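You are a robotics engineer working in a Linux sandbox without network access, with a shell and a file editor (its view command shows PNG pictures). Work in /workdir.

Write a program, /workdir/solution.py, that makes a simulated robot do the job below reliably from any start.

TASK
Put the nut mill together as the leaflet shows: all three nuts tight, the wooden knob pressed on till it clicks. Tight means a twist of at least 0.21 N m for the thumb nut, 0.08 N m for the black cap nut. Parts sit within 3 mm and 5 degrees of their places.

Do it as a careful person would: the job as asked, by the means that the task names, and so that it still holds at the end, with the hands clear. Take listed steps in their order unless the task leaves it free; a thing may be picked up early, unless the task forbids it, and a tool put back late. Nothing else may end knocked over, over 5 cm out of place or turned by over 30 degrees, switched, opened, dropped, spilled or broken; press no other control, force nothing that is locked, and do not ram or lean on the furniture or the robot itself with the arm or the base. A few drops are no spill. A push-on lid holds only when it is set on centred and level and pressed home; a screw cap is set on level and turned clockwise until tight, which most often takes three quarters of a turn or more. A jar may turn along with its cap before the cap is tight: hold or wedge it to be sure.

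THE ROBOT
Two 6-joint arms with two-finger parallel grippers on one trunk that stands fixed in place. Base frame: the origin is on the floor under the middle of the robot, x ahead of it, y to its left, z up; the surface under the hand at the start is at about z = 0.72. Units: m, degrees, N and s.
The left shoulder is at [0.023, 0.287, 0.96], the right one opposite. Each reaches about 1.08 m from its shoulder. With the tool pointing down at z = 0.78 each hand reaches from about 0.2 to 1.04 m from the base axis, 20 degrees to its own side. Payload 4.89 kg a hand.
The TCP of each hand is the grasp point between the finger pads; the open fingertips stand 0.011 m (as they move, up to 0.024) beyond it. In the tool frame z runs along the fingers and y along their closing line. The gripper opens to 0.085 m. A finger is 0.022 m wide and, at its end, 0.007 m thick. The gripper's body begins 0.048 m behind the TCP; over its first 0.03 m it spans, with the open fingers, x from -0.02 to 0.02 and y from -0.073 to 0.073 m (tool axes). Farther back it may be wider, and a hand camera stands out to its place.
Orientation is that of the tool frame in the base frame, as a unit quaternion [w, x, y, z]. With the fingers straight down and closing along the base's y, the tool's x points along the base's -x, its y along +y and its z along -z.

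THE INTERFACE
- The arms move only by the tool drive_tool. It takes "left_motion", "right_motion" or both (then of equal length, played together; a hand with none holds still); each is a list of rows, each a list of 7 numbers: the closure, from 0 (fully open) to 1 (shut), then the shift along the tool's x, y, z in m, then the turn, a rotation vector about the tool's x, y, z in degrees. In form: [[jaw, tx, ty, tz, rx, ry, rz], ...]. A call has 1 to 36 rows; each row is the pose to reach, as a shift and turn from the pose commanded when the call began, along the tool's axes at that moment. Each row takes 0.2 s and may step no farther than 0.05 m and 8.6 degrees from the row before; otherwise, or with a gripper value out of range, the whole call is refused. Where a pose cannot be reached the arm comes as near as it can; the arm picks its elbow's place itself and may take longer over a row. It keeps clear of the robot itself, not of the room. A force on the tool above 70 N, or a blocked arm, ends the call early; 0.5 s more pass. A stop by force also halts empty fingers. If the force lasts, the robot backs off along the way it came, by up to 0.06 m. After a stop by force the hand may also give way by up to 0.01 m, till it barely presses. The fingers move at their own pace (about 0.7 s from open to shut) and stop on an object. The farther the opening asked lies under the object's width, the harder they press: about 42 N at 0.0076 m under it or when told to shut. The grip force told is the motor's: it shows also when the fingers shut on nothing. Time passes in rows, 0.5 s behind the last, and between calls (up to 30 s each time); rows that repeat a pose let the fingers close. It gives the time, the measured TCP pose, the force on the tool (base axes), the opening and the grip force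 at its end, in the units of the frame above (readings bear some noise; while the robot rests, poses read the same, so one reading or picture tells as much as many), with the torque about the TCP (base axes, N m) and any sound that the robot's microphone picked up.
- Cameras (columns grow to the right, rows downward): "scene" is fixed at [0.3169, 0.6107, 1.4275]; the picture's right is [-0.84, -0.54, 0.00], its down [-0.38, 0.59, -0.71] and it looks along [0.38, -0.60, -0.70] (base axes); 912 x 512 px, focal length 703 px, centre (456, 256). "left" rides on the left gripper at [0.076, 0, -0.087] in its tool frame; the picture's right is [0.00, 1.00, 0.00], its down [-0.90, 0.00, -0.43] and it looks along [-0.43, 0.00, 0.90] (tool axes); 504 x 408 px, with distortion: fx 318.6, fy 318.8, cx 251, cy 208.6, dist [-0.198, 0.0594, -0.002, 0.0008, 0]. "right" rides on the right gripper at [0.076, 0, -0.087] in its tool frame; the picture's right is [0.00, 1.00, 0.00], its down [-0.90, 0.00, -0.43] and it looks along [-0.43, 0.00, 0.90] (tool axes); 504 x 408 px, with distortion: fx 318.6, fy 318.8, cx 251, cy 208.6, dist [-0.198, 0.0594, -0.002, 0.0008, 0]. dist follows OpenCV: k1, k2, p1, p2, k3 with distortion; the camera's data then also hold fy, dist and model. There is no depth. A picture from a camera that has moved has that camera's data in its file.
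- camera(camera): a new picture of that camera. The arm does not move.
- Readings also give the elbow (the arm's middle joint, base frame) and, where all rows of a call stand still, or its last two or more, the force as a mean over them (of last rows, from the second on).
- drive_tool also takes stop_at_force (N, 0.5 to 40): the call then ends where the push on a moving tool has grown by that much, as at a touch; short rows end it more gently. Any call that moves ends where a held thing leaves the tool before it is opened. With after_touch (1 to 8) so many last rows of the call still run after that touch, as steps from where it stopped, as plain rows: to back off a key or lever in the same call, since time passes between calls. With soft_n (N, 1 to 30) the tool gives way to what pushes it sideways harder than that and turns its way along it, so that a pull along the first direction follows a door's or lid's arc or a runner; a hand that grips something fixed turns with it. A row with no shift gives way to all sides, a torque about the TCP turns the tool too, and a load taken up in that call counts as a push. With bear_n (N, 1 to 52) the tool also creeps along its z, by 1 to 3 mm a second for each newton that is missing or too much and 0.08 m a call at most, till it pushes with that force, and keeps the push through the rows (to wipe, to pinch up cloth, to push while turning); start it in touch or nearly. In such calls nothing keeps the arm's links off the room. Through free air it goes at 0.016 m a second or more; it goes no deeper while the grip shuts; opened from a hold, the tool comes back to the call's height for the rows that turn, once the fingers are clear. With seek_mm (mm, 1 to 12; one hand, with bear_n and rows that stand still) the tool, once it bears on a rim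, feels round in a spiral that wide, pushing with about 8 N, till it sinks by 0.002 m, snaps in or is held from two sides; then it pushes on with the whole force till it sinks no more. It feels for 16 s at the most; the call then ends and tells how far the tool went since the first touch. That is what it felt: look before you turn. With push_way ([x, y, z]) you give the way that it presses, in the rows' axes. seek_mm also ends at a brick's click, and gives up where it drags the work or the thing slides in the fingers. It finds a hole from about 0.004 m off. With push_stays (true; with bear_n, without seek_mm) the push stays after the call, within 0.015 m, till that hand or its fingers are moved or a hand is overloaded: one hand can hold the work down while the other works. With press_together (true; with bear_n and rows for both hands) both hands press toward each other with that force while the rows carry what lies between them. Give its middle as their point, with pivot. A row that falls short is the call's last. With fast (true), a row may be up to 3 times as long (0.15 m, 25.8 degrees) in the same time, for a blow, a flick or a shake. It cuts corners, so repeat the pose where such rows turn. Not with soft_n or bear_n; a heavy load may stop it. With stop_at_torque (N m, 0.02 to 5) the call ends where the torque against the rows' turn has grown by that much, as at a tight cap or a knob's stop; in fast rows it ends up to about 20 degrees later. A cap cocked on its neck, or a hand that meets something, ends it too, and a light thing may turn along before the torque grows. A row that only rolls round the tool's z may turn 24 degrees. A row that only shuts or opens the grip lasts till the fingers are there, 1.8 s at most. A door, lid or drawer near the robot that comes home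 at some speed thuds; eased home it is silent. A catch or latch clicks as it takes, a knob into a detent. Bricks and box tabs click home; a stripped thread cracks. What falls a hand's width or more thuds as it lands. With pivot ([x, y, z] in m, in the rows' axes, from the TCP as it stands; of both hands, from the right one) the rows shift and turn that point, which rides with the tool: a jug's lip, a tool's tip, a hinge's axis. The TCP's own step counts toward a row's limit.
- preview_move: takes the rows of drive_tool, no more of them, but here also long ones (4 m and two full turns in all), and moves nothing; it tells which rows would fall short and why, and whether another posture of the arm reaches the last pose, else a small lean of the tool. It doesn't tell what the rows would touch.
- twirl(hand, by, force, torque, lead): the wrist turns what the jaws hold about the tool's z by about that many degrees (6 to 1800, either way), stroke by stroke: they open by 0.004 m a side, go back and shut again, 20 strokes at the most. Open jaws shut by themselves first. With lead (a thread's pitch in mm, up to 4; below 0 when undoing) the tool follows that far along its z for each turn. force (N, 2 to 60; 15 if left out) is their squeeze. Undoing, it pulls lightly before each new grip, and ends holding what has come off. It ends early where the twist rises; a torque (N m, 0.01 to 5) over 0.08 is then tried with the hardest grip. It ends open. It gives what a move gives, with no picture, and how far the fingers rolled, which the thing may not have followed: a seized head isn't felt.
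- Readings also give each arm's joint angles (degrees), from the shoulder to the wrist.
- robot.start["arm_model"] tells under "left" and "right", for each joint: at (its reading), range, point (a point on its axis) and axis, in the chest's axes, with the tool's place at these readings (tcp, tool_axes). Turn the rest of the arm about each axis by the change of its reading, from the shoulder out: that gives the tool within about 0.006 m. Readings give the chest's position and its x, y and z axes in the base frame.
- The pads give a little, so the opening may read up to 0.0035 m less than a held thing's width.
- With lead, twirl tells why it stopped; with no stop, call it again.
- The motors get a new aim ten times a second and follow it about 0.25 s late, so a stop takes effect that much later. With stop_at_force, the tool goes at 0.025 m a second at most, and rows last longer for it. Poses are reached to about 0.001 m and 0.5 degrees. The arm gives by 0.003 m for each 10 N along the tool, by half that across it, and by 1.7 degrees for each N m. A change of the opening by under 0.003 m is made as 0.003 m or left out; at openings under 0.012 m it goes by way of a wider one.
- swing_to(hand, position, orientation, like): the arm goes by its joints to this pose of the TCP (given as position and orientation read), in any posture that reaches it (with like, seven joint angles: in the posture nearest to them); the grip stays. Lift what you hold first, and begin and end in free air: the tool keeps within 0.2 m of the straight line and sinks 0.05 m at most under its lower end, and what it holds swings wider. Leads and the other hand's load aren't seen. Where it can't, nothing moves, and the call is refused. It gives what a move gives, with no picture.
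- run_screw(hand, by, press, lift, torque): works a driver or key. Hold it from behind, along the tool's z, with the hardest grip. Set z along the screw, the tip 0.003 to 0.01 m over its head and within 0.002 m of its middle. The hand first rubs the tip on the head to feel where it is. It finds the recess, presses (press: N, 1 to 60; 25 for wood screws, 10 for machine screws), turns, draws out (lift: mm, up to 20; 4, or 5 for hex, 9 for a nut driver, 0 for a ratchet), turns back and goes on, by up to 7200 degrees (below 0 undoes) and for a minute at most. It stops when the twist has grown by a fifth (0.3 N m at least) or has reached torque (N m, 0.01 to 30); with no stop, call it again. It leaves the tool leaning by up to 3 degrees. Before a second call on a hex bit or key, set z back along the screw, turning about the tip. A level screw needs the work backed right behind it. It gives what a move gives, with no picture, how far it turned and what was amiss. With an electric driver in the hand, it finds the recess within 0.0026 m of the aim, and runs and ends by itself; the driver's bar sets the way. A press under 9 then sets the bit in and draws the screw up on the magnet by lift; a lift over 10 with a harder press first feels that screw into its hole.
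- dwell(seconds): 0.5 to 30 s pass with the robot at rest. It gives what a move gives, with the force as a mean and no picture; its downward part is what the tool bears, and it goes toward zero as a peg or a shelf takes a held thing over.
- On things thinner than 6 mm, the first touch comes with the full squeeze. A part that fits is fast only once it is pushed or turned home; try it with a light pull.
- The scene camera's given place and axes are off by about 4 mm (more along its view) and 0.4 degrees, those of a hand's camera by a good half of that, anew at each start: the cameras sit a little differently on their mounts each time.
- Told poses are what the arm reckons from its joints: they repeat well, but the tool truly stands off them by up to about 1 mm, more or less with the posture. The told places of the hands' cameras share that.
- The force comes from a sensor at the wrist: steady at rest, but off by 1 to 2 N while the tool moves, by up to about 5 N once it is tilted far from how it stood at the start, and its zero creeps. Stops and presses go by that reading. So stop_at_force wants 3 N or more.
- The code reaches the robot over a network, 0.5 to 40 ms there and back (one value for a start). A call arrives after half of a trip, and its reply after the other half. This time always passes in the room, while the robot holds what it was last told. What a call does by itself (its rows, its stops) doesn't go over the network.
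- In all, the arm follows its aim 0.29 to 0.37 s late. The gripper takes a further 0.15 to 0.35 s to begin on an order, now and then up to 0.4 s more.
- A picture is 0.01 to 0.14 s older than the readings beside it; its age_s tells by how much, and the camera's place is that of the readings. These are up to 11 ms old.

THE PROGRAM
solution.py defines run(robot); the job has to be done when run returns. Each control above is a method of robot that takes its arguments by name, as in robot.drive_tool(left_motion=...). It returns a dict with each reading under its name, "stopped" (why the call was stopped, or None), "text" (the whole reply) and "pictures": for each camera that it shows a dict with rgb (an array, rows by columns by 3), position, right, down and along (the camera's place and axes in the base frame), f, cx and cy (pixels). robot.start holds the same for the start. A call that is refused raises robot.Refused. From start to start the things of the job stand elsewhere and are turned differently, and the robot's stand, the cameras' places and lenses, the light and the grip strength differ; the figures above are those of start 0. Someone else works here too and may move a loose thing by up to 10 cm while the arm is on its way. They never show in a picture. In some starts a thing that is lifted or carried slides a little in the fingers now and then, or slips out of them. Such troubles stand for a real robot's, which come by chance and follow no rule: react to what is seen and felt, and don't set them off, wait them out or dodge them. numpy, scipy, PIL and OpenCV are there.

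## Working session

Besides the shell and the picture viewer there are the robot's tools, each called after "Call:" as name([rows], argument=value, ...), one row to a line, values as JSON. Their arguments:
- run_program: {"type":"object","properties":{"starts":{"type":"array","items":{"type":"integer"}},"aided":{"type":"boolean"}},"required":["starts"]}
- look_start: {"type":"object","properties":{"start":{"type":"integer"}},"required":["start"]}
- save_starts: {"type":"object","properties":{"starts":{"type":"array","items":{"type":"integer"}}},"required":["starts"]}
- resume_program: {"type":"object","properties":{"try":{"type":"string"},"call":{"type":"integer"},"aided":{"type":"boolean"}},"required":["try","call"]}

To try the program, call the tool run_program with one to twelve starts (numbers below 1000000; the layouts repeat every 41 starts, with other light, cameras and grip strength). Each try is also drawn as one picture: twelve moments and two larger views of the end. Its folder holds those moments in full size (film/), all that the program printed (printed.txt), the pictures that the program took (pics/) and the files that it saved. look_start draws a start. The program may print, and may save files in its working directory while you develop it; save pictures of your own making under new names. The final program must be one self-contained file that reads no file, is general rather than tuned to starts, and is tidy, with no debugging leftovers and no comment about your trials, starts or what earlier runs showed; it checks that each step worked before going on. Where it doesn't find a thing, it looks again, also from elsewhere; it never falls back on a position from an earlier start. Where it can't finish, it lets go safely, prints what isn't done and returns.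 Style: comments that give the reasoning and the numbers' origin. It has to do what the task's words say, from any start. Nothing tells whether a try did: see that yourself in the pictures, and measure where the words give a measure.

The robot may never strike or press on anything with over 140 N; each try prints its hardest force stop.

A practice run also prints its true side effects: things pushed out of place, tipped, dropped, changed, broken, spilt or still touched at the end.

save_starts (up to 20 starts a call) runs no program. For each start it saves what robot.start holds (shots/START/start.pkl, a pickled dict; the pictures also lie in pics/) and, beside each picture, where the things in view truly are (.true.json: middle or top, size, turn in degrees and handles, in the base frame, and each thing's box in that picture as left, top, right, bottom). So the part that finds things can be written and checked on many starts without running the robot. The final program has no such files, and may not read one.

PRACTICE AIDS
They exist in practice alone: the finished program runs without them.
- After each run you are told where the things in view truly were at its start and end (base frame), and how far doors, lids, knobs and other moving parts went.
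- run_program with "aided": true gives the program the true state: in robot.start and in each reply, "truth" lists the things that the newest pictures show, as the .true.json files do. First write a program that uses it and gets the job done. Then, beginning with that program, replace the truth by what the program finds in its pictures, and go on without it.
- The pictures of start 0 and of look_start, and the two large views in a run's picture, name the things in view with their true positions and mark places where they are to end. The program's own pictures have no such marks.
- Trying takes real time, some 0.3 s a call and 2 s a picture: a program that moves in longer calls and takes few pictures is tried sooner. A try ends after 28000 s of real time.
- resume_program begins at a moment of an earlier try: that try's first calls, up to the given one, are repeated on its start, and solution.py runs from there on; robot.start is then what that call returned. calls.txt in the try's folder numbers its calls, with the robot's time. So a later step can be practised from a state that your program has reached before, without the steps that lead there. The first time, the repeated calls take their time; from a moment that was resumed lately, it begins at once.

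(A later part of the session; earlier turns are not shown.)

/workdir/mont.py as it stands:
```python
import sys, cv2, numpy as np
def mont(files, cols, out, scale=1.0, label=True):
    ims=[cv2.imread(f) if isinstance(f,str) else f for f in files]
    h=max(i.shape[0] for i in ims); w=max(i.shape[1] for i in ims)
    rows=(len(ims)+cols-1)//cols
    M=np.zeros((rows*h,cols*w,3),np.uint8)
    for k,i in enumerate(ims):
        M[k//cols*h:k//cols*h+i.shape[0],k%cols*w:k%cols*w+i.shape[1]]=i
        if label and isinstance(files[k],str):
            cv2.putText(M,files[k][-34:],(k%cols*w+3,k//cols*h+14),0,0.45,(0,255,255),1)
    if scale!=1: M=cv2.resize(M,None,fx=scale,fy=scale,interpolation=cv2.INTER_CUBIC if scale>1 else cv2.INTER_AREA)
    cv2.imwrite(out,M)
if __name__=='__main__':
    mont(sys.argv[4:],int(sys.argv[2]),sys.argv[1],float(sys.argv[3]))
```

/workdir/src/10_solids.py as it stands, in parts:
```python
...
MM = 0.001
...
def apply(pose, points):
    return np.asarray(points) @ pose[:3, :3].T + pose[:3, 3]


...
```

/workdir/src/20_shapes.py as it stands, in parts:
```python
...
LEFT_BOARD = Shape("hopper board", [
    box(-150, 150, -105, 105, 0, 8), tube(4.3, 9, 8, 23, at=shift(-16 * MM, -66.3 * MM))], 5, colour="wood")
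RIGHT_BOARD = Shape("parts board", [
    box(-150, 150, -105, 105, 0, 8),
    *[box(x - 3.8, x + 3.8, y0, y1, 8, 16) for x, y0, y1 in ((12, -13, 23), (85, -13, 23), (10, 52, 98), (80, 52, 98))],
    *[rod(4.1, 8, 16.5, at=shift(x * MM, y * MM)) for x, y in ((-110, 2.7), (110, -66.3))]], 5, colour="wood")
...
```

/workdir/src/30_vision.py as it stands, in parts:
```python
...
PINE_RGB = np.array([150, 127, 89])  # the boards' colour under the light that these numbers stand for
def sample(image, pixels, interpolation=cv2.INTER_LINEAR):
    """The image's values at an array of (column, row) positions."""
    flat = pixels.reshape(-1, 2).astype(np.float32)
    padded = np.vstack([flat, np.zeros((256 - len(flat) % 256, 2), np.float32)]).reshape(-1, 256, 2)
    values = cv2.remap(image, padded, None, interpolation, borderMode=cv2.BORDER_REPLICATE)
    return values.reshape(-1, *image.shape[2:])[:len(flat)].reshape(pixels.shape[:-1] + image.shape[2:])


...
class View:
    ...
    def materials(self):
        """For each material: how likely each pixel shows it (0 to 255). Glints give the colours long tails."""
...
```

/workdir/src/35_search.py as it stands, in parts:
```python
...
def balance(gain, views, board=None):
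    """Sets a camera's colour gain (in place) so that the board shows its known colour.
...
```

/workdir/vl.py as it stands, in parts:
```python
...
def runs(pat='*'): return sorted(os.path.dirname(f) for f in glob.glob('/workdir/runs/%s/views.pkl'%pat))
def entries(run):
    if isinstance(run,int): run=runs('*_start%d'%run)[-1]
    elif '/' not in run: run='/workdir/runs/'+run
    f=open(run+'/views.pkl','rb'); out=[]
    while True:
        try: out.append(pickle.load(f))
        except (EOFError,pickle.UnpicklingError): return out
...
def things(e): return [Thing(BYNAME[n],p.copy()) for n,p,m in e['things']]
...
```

```bash
cd /workdir && cat mock.py
```

```text
"""Kinematic stand-in for the robot: catches Python bugs and planning failures. Vision is stubbed."""
import glob,pickle,sys,time,traceback,resource
exec(''.join(open(f).read() for f in sorted(glob.glob('/workdir/src/[0-9]*.py'))))
np.set_printoptions(precision=3,suppress=True,linewidth=160)
SH=dict(mill=MILL,lboard=LEFT_BOARD,rboard=RIGHT_BOARD,drawer=DRAWER,ring=RING,hopper=HOPPER,shaft=SHAFT,bridge=BRIDGE,nut=NUT,bush=BUSH,collar=COLLAR,crank=CRANK,cap=CAP,knob=KNOB)
VERBOSE=False
class Refused(Exception): pass
class Robot:
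    Refused=Refused
    def __init__(s,start):
        F=pickle.load(open('/workdir/v/found%d.pkl'%start,'rb')); s.W={}
        for h in F.values():
            for k,p in h.items():
                if k.rstrip('2') in SH: s.W[k]=Thing(SH[k.rstrip('2')],p.copy(),.5)
        s.mill=s.W['mill']; s.t=0; s.calls=0; s.pics=0
        s.pose={'left':frame((.65,.12,1.005))@DOWN,'right':frame((.65,-.38,1.02))@DOWN}; s.gap={'left':FULL_GAP,'right':FULL_GAP}
        s.hold={'left':None,'right':None}; s.M={'left':0,'right':0}; s.spin={}; s.heard=None; s.clicked=False
        s.start=s.reply(None)
    def reply(s,stopped):
        r={'stopped':stopped,'t':s.t}
        for h in s.pose:
            r[h+'_position']=s.pose[h][:3,3].copy(); r[h+'_orientation']=np.roll(Rotation.from_matrix(s.pose[h][:3,:3]).as_quat(),1)
            r[h+'_finger_gap']=s.gap[h]; r[h+'_contact_force']=[0,0,0]; r[h+'_moment']=[0,0,s.M[h]]
        if s.heard: r['heard']=s.heard; s.heard=None
        return r
    def camera(s,camera):
        s.pics+=1; s.t+=.1; c=s.pose[camera]@NOMINAL_MOUNT
        return {'pictures':{camera:dict(rgb=np.zeros((408,504,3),np.uint8),right=c[:3,0],down=c[:3,1],along=c[:3,2],f=318.,cx=251,cy=208)}}
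    def local(s,th): return inverse(s.mill.pose)@th.pose
    def jaws(s,h,want):
        if want>s.gap[h]:
            s.gap[h]=want
            if s.hold[h]:
                n=s.hold[h][0]; s.hold[h]=None; s.M[h]=0; th=s.W[n]; p=s.local(th)[:3,3]/MM
                if VERBOSE: print('   let go',n,p,'axis',th.axis)
                if n=='drawer' and abs(p[0])<2: th.pose=s.mill.pose@shift(0,p[1]*MM,.01)
                for m,z in dict(ring=80,hopper=91.5,shaft=61,bridge=146,bush=146.5,collar=164,crank=176).items():
                    if n==m and np.hypot(*p[:2])<2:
                        if th.axis[2]<0: th.pose=th.pose@about(th.shape.middle,turn(Y,180))
                        th.pose[2,3]=s.mill.pose[2,3]+z*MM
                if n=='knob' and p[2]>150: th.pose[2,3]=s.mill.pose[2,3]+.194
            return
        if s.hold[h]: return
        best=None
        for n,th in s.W.items():
            P=apply(inverse(s.pose[h])@th.pose,th.shape.skin); tip=fingertip(s.gap[h])
            P=P[(abs(P[:,0])<.011)&(P[:,2]<fingertip(s.gap[h])+.3*MM)&(P[:,2]>tip-.038)&(abs(P[:,1])<s.gap[h]/2)]
            if len(P) and (not best or np.ptp(P[:,1])>best[0]): best=np.ptp(P[:,1]),n
        if best and best[1]=='shaft' and s.local(s.W['shaft'])[2,3]>.05: s.gap[h]=.0086; return
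        if best and best[0]>want:
            s.gap[h]=best[0]; s.hold[h]=best[1],inverse(s.pose[h])@s.W[best[1]].pose
            if VERBOSE: print('   holds',best[1],'%.1f'%(best[0]*1000),h,'lean %.0f'%leaning(s.pose[h]))
        else: s.gap[h]=want
    def drive_tool(s,left_motion=None,right_motion=None,**o):
        h='left' if left_motion else 'right'; rows=np.array(left_motion or right_motion); s.calls+=1
        assert 1<=len(rows)<=36 and 0<=rows[:,0].min() and rows[:,0].max()<=1,rows
        base=prev=s.pose[h]; stopped=None; s.t+=.6
        poses=[base@screw(np.r_[r[1:4],np.radians(r[4:])]) for r in rows]
        for a,b in zip([base]+poses,poses):
            d=unscrew(inverse(a)@b); ang=np.degrees(np.linalg.norm(d[3:])); roll=np.degrees(np.linalg.norm(d[3:5]))<.3 and np.linalg.norm(d[:3])<.002
            if np.linalg.norm(d[:3])>.05 or ang>(24 if roll else 8.6): print('ROW TOO LONG',d[:3],np.degrees(d[3:]),where())
        room=posture(h,np.array(poses))[0].min()
        if room<0: print('  OUT OF REACH %.1f'%room,where())
        g0=s.gap[h]; s.jaws(h,(1-rows[0,0])*FULL_GAP)
        if len(rows)==1 and abs(g0-s.gap[h])>MM: s.t+=.8
        worst=(1,None)
        for p in poses:
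            s.t+=max(.2,apart(s.pose[h],p)[0]/.025 if 'stop_at_force' in o else 0)
            if s.hold[h]:
                n,rel=s.hold[h]; th=s.W[n]; q=s.local(th)[:3,3]/MM; thread={'nut':(154,161),'nut2':(154,161),'cap':(188,196)}.get(n)
                turned=-np.degrees(unscrew(p@inverse(s.pose[h]))[5])
                if thread and abs(q[1])<3 and abs(q[0])<66 and q[2]>150 and q[2]<thread[1]+2.6 and (abs(turned)>.5 or n in s.spin):
                    if n=='cap' and s.spin.get(n,0)>2300 and apart(s.pose[{'left':'right','right':'left'}[h]],s.mill.pose)[0]>.3:
                        for m in('crank',)+(('knob',) if s.local(s.W['knob'])[2,3]>.15 else ()): s.W[m].pose=about(th.pose[:3,3],turn(Z,-turned))@s.W[m].pose
                    else:
                        s.spin[n]=s.spin.get(n,0)+turned; full=(thread[1]-thread[0])/1.25*360
                        th.pose[2,3]=s.mill.pose[2,3]+max(thread[0],thread[1]-s.spin[n]/360*1.25)*MM; s.M[h]=max(0,s.spin[n]-full)*.0125
                        if s.M[h]>o.get('stop_at_torque',9): stopped='torque'
                else: th.pose=p@rel
            s.pose[h]=p
            d=s.W['drawer']; q=apply(inverse(d.pose),apply(p,(0,0,fingertip(0))))
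            if s.gap[h]<MM and abs(q[0])<.01 and -.1<q[1]<0 and 0<q[2]<.05:
                y=s.local(d)[1,3]+q[1]+.1
                if y>-.0055: y=-.0055; stopped='force'
                d.pose=s.mill.pose@shift(0,y,.01)
            for n,th in s.W.items():
                if not s.hold[h] or n!=s.hold[h][0]:
                    c=clearance(arm_balls(h,p,s.gap[h],stride=2),[th],.005,-np.inf); worst=min(worst,(float(c),n))
            if stopped: break
        if o.get('bear_n',0)>=30 and not s.clicked: s.clicked=True; s.heard='snap'; s.W['knob'].pose[2,3]=s.mill.pose[2,3]+.188
        if worst[0]<0 and VERBOSE: print('   touches %s %.1f'%(worst[1],worst[0]*1000),where())
        return s.reply(stopped)
def where(): return '/'.join(f.name for f in traceback.extract_stack()[3:-2] if f.name not in('drive','move','<lambda>','persist','run'))
def true_near(shape,pose,far=.012):
    c=[t for t in R.W.values() if t.shape is shape]; t=min(c,key=lambda t:np.linalg.norm(t.middle-apply(pose,shape.middle)))
    return t if np.linalg.norm(t.middle-apply(pose,shape.middle))<far else None
def fit(shape,pose,views,slack,others=(),widths=FINE,at=None):
    t=true_near(shape,pose)
    if not t: return pose,0.05
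    for v in views:
        if len(outline_in(v,t,[o for o in others if o.shape is not shape])[0])<25: print('  few edge points',shape.name,len(outline_in(v,t,others)[0]),where())
    if shape in(MILL,CRANK,DRAWER): return t.pose.copy(),.5
    return frame(t.middle-apply(pose,shape.middle))@pose,.5
def settle(shape,poses,views,known):
    t=true_near(shape,poses[0]); return Thing(shape,t.pose.copy(),.5) if t else Thing(shape,poses[0],.05)
class Search:
    def __init__(s,views,low,high,known): s.low,s.high,s.known=low,high,list(known)
    def find(s,shape,hints=(),places=5):
        for t in R.W.values():
            if t.shape is shape and np.all(t.middle[:2]>s.low) and np.all(t.middle[:2]<s.high) and not any(k.shape is shape and np.linalg.norm(k.middle-t.middle)<.02 for k in s.known): return Thing(shape,t.pose.copy(),.5)
        return Thing(shape,np.eye(4))
calibrate=face=face_mill=face_ring=balance=lambda *a:None
nudged=lambda shape,poses,views:poses[8:]
colour_match=lambda *a:1.
_persist=persist
def persist(bench,name,step,tries=2):
    t,c=R.t,time.process_time(); ok=_persist(bench,name,step,tries)
    if VERBOSE: print('== %s sim %.0f cpu %.1f'%(name,R.t-t,time.process_time()-c))
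    elif time.process_time()-c>12: print('  slow %s cpu %.0f'%(name,time.process_time()-c))
    return ok
_aside=set_aside
def set_aside(bench,part,*a,**k):
    t=time.process_time(); r=_aside(bench,part,*a,**k); print('  set aside',part.shape.name,r,'%.1fs'%(time.process_time()-t)); return r
if __name__=='__main__':
    A=sys.argv[1:]; VERBOSE='v' in A; A=[a for a in A if a!='v']
    ALL=sorted(int(f[16:-4]) for f in glob.glob('/workdir/v/found*.pkl'))
    for start in ALL[int(A[0][1])::2] if A[0][0]=='h' else map(int,A):
        print('#### start',start); R=Robot(start); c=time.process_time()
        try: run(R)
        except Exception: traceback.print_exc(file=sys.stdout)
```

```bash
cd /workdir && cat > t51.py <<'EOF'
from vl import *
def newbal(gain,views,board,thr=128):
    spots = np.array([(x, y, 8) for x in range(-130, 131, 13) for y in range(-90, 91, 15)]) * MM
    seen=[]
    for view in views:
        pixels = view.pixels(apply(board.pose, spots))
        seen.append(sample(view.rgb, pixels[(sample(view.unblocked, pixels) > 0.99) & (sample(view.materials['wood'],pixels)>thr)]))
        vars(view).pop("materials", None)
    gain[:] = PINE_RGB / np.median(np.vstack(seen), 0)
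np.set_printoptions(precision=2)
for r in runs('02[01]*'):
    E=entries(r); S=[e for e in E if 'survey' in e['where']]; after=E[len(S)]
    T=things(after)
    for side,B in (('right',RIGHT_BOARD),('left',LEFT_BOARD)):
        O=[e for e in S if e['side']==side and 'overview' in e['where']][-6:]
        last=[e for e in E if e['side']==side and 'survey' not in e['where']]
        if not last: continue
        board=[t for t in T if t.shape is B][0]
        g=O[0]['gain'].copy(); vs=[view(e,last[0]['mount'],g) for e in O]; balance(g,vs); g1=g.copy(); newbal(g,vs,board)
        print(r[-8:],side[0],'first',O[0]['gain'],'rough',g1,'old',last[0]['gain'],'new',g,'ratio',g/last[0]['gain'])
EOF
python t51.py
```

```text
_start56 r first [1. 1. 1.] rough [0.87 0.84 0.79] old [0.86 0.83 0.79] new [0.83 0.8  0.75] ratio [0.97 0.96 0.95]
_start56 l first [1. 1. 1.] rough [1.03 0.97 0.93] old [1.16 1.1  1.06] new [1.02 0.95 0.9 ] ratio [0.88 0.86 0.85]
_start57 r first [1. 1. 1.] rough [1.09 1.09 1.13] old [1.1  1.09 1.1 ] new [1.04 1.03 1.06] ratio [0.94 0.95 0.96]
_start57 l first [1. 1. 1.] rough [1.05 1.07 1.1 ] old [1.15 1.19 1.22] new [1.03 1.04 1.07] ratio [0.89 0.88 0.88]
_start58 r first [1. 1. 1.] rough [0.91 0.93 0.96] old [0.88 0.91 0.93] new [0.87 0.89 0.91] ratio [0.99 0.99 0.98]
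_start58 l first [1. 1. 1.] rough [0.97 0.97 0.99] old [1.04 1.04 1.07] new [0.96 0.94 0.96] ratio [0.92 0.9  0.89]
_start60 r first [1. 1. 1.] rough [0.85 0.88 0.89] old [0.86 0.87 0.86] new [0.82 0.84 0.84] ratio [0.96 0.96 0.97]
_start60 l first [1. 1. 1.] rough [0.81 0.84 0.86] old [0.87 0.89 0.92] new [0.8  0.82 0.85] ratio [0.92 0.92 0.92]
_start61 r first [1. 1. 1.] rough [0.85 0.93 1.  ] old [0.86 0.92 1.  ] new [0.82 0.88 0.95] ratio [0.96 0.96 0.95]
_start61 l first [1. 1. 1.] rough [0.84 0.79 0.78] old [1.03 1.01 0.97] new [0.84 0.79 0.78] ratio [0.81 0.78 0.81]
_start65 r first [1. 1. 1.] rough [1.03 1.02 1.06] old [1.01 0.99 1.03] new [0.97 0.95 1.  ] ratio [0.97 0.96 0.97]
_start65 l first [1. 1. 1.] rough [0.92 0.93 1.  ] old [0.98 1.   1.07] new [0.9  0.91 0.98] ratio [0.92 0.91 0.91]Traceback (most recent call last):
  File "/workdir/t51.py", line 18, in <module>
    board=[t for t in T if t.shape is B][0]
          ~~~~~~~~~~~~~~~~~~~~~~~~~~~~~~^^^
IndexError: list index out of range
```

```bash
cd /workdir && cat > t51.py <<'EOF'
from vl import *
np.set_printoptions(precision=2)
for r in runs('02[01]*'):
    E=entries(r); S=[e for e in E if 'survey' in e['where']]; out=r[-8:]
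    for side in ('right','left'):
        O=[e for e in S if e['side']==side and 'overview' in e['where']][-6:]
        last=[e for e in E if e['side']==side and 'survey' not in e['where']]
        if not last or not O: continue
        g=np.ones(3); vs=[view(e,last[0]['mount'],g) for e in O]; balance(g,vs); g1=g.copy(); balance(g,vs); g2=g.copy(); balance(g,vs)
        out+=' | %s %s %s %s old/ %s'%(side[0],g1,g2/g1,g/g2,last[0]['gain']/g2)
    print(out)
EOF
python t51.py
```

```text
_start56 | r [0.87 0.84 0.79] [1. 1. 1.] [1. 1. 1.] old/ [0.99 0.99 0.99] | l [1.03 0.97 0.93] [1.01 1.02 1.02] [1. 1. 1.] old/ [1.12 1.12 1.12]
_start57 | r [1.09 1.09 1.13] [1. 1. 1.] [1. 1. 1.] old/ [1.01 0.99 0.98] | l [1.05 1.07 1.1 ] [0.99 1.   1.  ] [1. 1. 1.] old/ [1.11 1.11 1.11]
_start58 | r [0.91 0.93 0.96] [0.99 0.99 1.  ] [1. 1. 1.] old/ [0.98 0.98 0.97] | l [0.97 0.97 0.99] [0.99 0.99 0.99] [1. 1. 1.] old/ [1.08 1.08 1.1 ]
_start60 | r [0.85 0.88 0.89] [1.   0.99 0.99] [1. 1. 1.] old/ [1.01 1.   0.98] | l [0.81 0.84 0.86] [0.99 0.99 1.  ] [1.   1.   0.99] old/ [1.08 1.07 1.06]
_start61 | r [0.85 0.93 1.  ] [1.   1.01 1.01] [1.   1.   0.99] old/ [1.01 0.99 0.99] | l [0.84 0.79 0.78] [0.99 0.99 0.99] [1.01 1.   1.  ] old/ [1.23 1.28 1.25]
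_start65 | r [1.03 1.02 1.06] [0.99 0.99 1.  ] [1. 1. 1.] old/ [0.99 0.98 0.98] | l [0.92 0.93 1.  ] [0.99 0.99 0.99] [1. 1. 1.] old/ [1.08 1.09 1.08]
_start66 | r [0.9  0.99 1.07] [1.03 1.04 1.04] [1.   1.01 1.  ] old/ [1.08 0.97 0.9 ]
_start67 | r [0.97 0.98 1.02] [0.99 0.99 1.  ] [1. 1. 1.] old/ [0.99 0.98 0.98] | l [0.88 0.91 0.96] [0.99 0.99 0.99] [1. 1. 1.] old/ [1.22 1.22 1.21]
start104 | r [0.99 1.   1.  ] [1. 1. 1.] [1. 1. 1.] old/ [1.02 1.   0.98] | l [0.97 1.   1.  ] [1.01 1.01 1.  ] [1.01 1.   1.  ] old/ [1.16 1.18 1.16]
start111 | r [0.98 0.95 0.89] [1.02 1.02 1.01] [1.   1.   1.01] old/ [1.01 0.98 0.98] | l [1.07 1.03 0.98] [1.04 1.04 1.03] [1.01 1.01 1.01] old/ [1.29 1.49 1.4 ]
start120 | r [0.84 0.83 0.8 ] [1. 1. 1.] [1. 1. 1.] old/ [1.   0.98 0.97] | l [0.73 0.73 0.71] [0.99 0.99 0.99] [1. 1. 1.] old/ [1.16 1.16 1.14]
start121 | r [1.27 1.26 1.27] [1.01 1.01 1.01] [1. 1. 1.] old/ [1.01 1.   1.  ] | l [1.01 1.01 1.02] [0.99 0.99 0.99] [1.01 1.01 1.  ] old/ [1.1 1.1 1.1]
_start82 | r [1.1  1.08 1.1 ] [1.   1.01 1.  ] [1.01 1.   1.  ] old/ [1.02 1.01 1.  ] | l [1.15 1.1  1.1 ] [1.02 1.03 1.01] [1.   1.   1.01] old/ [1.1  1.1  1.11]
_start85 | r [0.79 0.79 0.81] [0.99 0.99 0.99] [1. 1. 1.] old/ [0.97 0.97 0.97] | l [0.79 0.76 0.77] [0.99 0.99 0.98] [1. 1. 1.] old/ [1.16 1.16 1.15]
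_start88 | r [0.88 0.95 1.05] [0.99 0.99 0.99] [1. 1. 1.] old/ [1.02 1.02 1.01] | l [0.98 1.06 1.17] [0.99 0.99 0.99] [1. 1. 1.] old/ [1.11 1.12 1.12]
_start89 | r [0.94 0.93 0.96] [0.99 0.99 1.  ] [1. 1. 1.] old/ [1.01 1.   0.99] | l [0.88 0.86 0.86] [0.99 0.99 0.99] [1. 1. 1.] old/ [1.09 1.09 1.11]
_start92 | r [0.92 0.97 1.06] [0.99 0.99 1.  ] [1. 1. 1.] old/ [1.   0.99 0.98] | l [1.   0.96 0.99] [1.   0.99 1.  ] [1. 1. 1.] old/ [1.1  1.11 1.08]
_start96 | r [0.86 0.85 0.88] [0.99 0.99 0.99] [1. 1. 1.] old/ [1.02 1.01 1.01] | l [0.94 0.94 0.96] [1.   0.99 0.99] [1. 1. 1.] old/ [1.19 1.23 1.22]
```

```bash
cd /workdir && grep -E "found|settle|TROUBLE|=====" runs/021_start104/trace.txt | sed -e 's/  */ /g' | cut -c1-150 | head -90
```

```text
===== find the parts
 found mill body score 0.52 [883.1 -76.5 804. ] yaw -2 ERR [ 1.1 -0.5 -1. ] tilt 0/0
 found parts board score 0.42 [ 869.6 -388.9 725.3] yaw -100 ERR [ 0.6 -0.9 -2.7] tilt 0/0
 found bridge score 0.66 [ 931.6 -445.2 739.2] yaw 80 ERR [ 0.6 -0.2 -0.8] tilt 0/0
 found crank score 0.60 [ 866.4 -428.7 749.1] yaw -100 ERR [0.4 0.3 0.1] tilt 0/0
 found bush score 0.25 [1059.9 -518.5 736.3] yaw 1 ERR [ 333.9 -126.5 7.3] tilt 133/180
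 found collar score 0.71 [ 801.4 -460.1 733.8] yaw -8 ERR [-0.6 -0.1 -0.2] tilt 0/0
 found thumb nut score 0.66 [ 771.1 -241.5 727.4] yaw 2 ERR [0.1 0.5 0.4] tilt 0/0
 found thumb nut score 0.52 [ 769. -511. 735.6] yaw 138 ERR [-0. 0. 0.6] tilt 0/0
 found cap nut score 0.48 [ 819.7 -382. 739.4] yaw -12 ERR [-0.3 -0. 1.4] tilt 0/0
 found knob score 0.64 [ 938.5 -290.7 741.6] yaw 162 ERR [ 0.5 0.3 -0.4] tilt 84/85
 found hopper board score 0.51 [842.6 185.3 728.6] yaw -94 ERR [-1.4 0.3 -2.4] tilt 0/0
 found hopper score 0.50 [923.3 338. 754.3] yaw 97 ERR [-0.7 0. 1.3] tilt 13/13
 found drawer score 0.49 [836.8 99.8 751.2] yaw -94 ERR [-0.2 -0.2 0.2] tilt 0/0
 found grinding ring score 0.50 [782.2 289.6 740.6] yaw -4 ERR [-0.8 -0.4 0.6] tilt 0/0
 found grinding shaft score 0.40 [971.6 164.8 732.9] yaw 114 ERR [-0.4 -0.2 1.9] tilt 95/96
===== drawer
 settle knob [17, 18] score 0.55 [ 63.2 -213. 21.7] ERR [ 0.4 0.5 -0.2] tilt 83/85
 settle knob [17, 18] score 0.56 [ 63.2 -213. 21.7] ERR [ 0.4 0.5 -0.3] tilt 83/85
 settle drawer [21, 22] score 0.51 [-50.1 174.5 30.6] ERR [-0.2 0.2 0. ] tilt 0/0
===== grinding ring
 settle grinding ring [27, 28] score 0.50 [-111.8 361.6 20.1] ERR [-0.1 -0.4 0.4] tilt 0/0
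===== hopper
 settle hopper [33, 34] score 0.46 [ 29.1 414.7 32.3] ERR [-0.4 -0.4 0.9] tilt 13/13
===== grinding shaft
 settle grinding shaft [39, 40] score 0.52 [ 82.8 243.2 9.3] ERR [ 0.2 -1. -0.2] tilt 96/96
TROUBLE the left hand didn't get through: stopped in row 5 (left hand): the held thing left the tool; the commanded pose is now the measured one mount
 found grinding shaft score 0.42 [987.2 149.4 731.4] yaw 115 ERR [ 0.2 -0.6 0.4] tilt 96/96
 settle grinding shaft [50, 51] score 0.37 [ 98.3 227.8 9.8] ERR [ 0.8 -0.8 0.2] tilt 97/96
===== bridge
 settle bridge [58, 59] score 0.60 [ 61.5 -367.6 19.2] ERR [ 0.2 0.1 -0.5] tilt 0/0
===== first thumb nut
 settle thumb nut [64, 65] score 0.55 [-105.7 -169.7 7.3] ERR [0.3 0.7 0.5] tilt 0/0
 settle thumb nut [64, 65] score 0.55 [-105.6 -169.7 7.4] ERR [0.3 0.7 0.5] tilt 0/0
===== second thumb nut
 settle thumb nut [73, 74] score 0.46 [ -99.1 -438.9 16.3] ERR [-0.2 0.2 0.8] tilt 0/0
 settle thumb nut [73, 74] score 0.46 [ -99.1 -438.9 16.3] ERR [-0.2 0.2 0.8] tilt 0/0
===== bush
 settle bush [83, 84] score 0.09 [ 185.7 -437.1 15.5] ERR [ 330.4 -125.6 6.2] tilt 132/180
 settle bush [83, 84] score 0.10 [ 186. -436.5 13.7] ERR [ 330.7 -125. 4.5] tilt 52/180
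 settle bush [83, 84] score 0.09 [ 177.9 -383.1 11.4] ERR [323.9 -71.4 2.1] tilt 69/180
 settle bush [83, 84] score 0.19 [ 183.8 -396.7 14.5] ERR [329.5 -85.2 5.3] tilt 48/180
 found bush score 0.19 [1055.5 -477.2 734.3] yaw 0 ERR [329.5 -85.2 5.3] tilt 48/180
 found bush score 0.34 [1212.9 -246.2 736.3] yaw -13 ERR [486.9 145.8 7.3] tilt 134/180
TROUBLE there is no place to look from fit_bush/mount/locate/look_closely/close_views/look_at
TROUBLE there is no place to look from fit_bush/mount/locate/look_closely/close_views/look_at
TROUBLE there is no place to look from fit_bush/mount/locate/look_closely/close_views/look_at
```

```bash
cd /workdir && sed -n '/===== crank$/,$p' runs/021_start85/trace.txt | grep -E "found|settle|TROUBLE|=====|PLAN|load" | sed -e 's/  */ /g' | cut -c1-150 | head -70
```

```text
===== crank
 settle crank [98, 99] score 0.54 [420.7 -16.9 24.8] ERR [-0.3 0.4 1.2] tilt 12/23
 PLAN crank right cost 1.0/0.3 width 25 lean 12 -> 0 grip [42. 0. 24.1]
 load crank 101 score 0.57 moved [ 0.2 -0.1 -0. ] ERR [-0.3 0.4 1.2] tilt 10/10
TROUBLE the right hand didn't get through: stopped in row 5 (right hand): the held thing left the tool; the commanded pose is now the measured one fit
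 found crank score 0.57 [ 854.7 -554.9 741.4] yaw -80 ERR [-0.3 0.1 0.4] tilt 0/0
 settle crank [110, 111] score 0.55 [420.9 -22.1 19.8] ERR [-0.4 0.4 0.2] tilt 0/0
 PLAN crank right cost 1.0/0.5 width 25 lean 0 -> 0 grip [42. 0. 25.6]
 load crank 113 score 0.55 moved [-0.3 0. -0. ] ERR [-0.5 0.7 -0.7] tilt 0/0
TROUBLE the right hand didn't get through: stopped in row 5 (right hand): the held thing left the tool; the commanded pose is now the measured one fit
 found crank score 0.26 [1028.5 -548.2 743.7] yaw -95 ERR [158.5 9.8 3.7] tilt 48/90
 settle crank [122, 123] score 0.19 [415.3 150.1 29.4] ERR [156.4 9.4 11.2] tilt 31/90
 settle crank [122, 123] score 0.13 [412.1 153.5 17.2] ERR [159.9 12.6 -1. ] tilt 28/90
 settle crank [122, 123] score 0.15 [412.5 192.3 23.6] ERR [198.7 12.4 5.4] tilt 23/90
 found crank score 0.15 [1068.7 -545.6 745.4] yaw -88 ERR [198.7 12.4 5.4] tilt 23/90
 found crank score 0.26 [1026.2 -548.2 748.6] yaw -97 ERR [156.2 9.8 8.6] tilt 35/90
 settle crank [130, 131] score 0.23 [415.1 150.2 28.2] ERR [156.5 9.7 10. ] tilt 30/90
 settle crank [130, 131] score 0.19 [407.7 151.4 23.2] ERR [157.7 17. 4.9] tilt 25/90
 settle crank [130, 131] score 0.12 [433.3 190.7 25.6] ERR [197.1 -8.4 7.5] tilt 23/90
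 found crank score 0.19 [1027.7 -541. 744.9] yaw -91 ERR [157.7 17. 4.9] tilt 25/90
 PLAN crank right cost 0.4/0.2 width 25 lean 22 -> 15 grip [45.3 0. 19.3]
TROUBLE the jaws missed the crank fit_crank/mount/take/pick/pick
```

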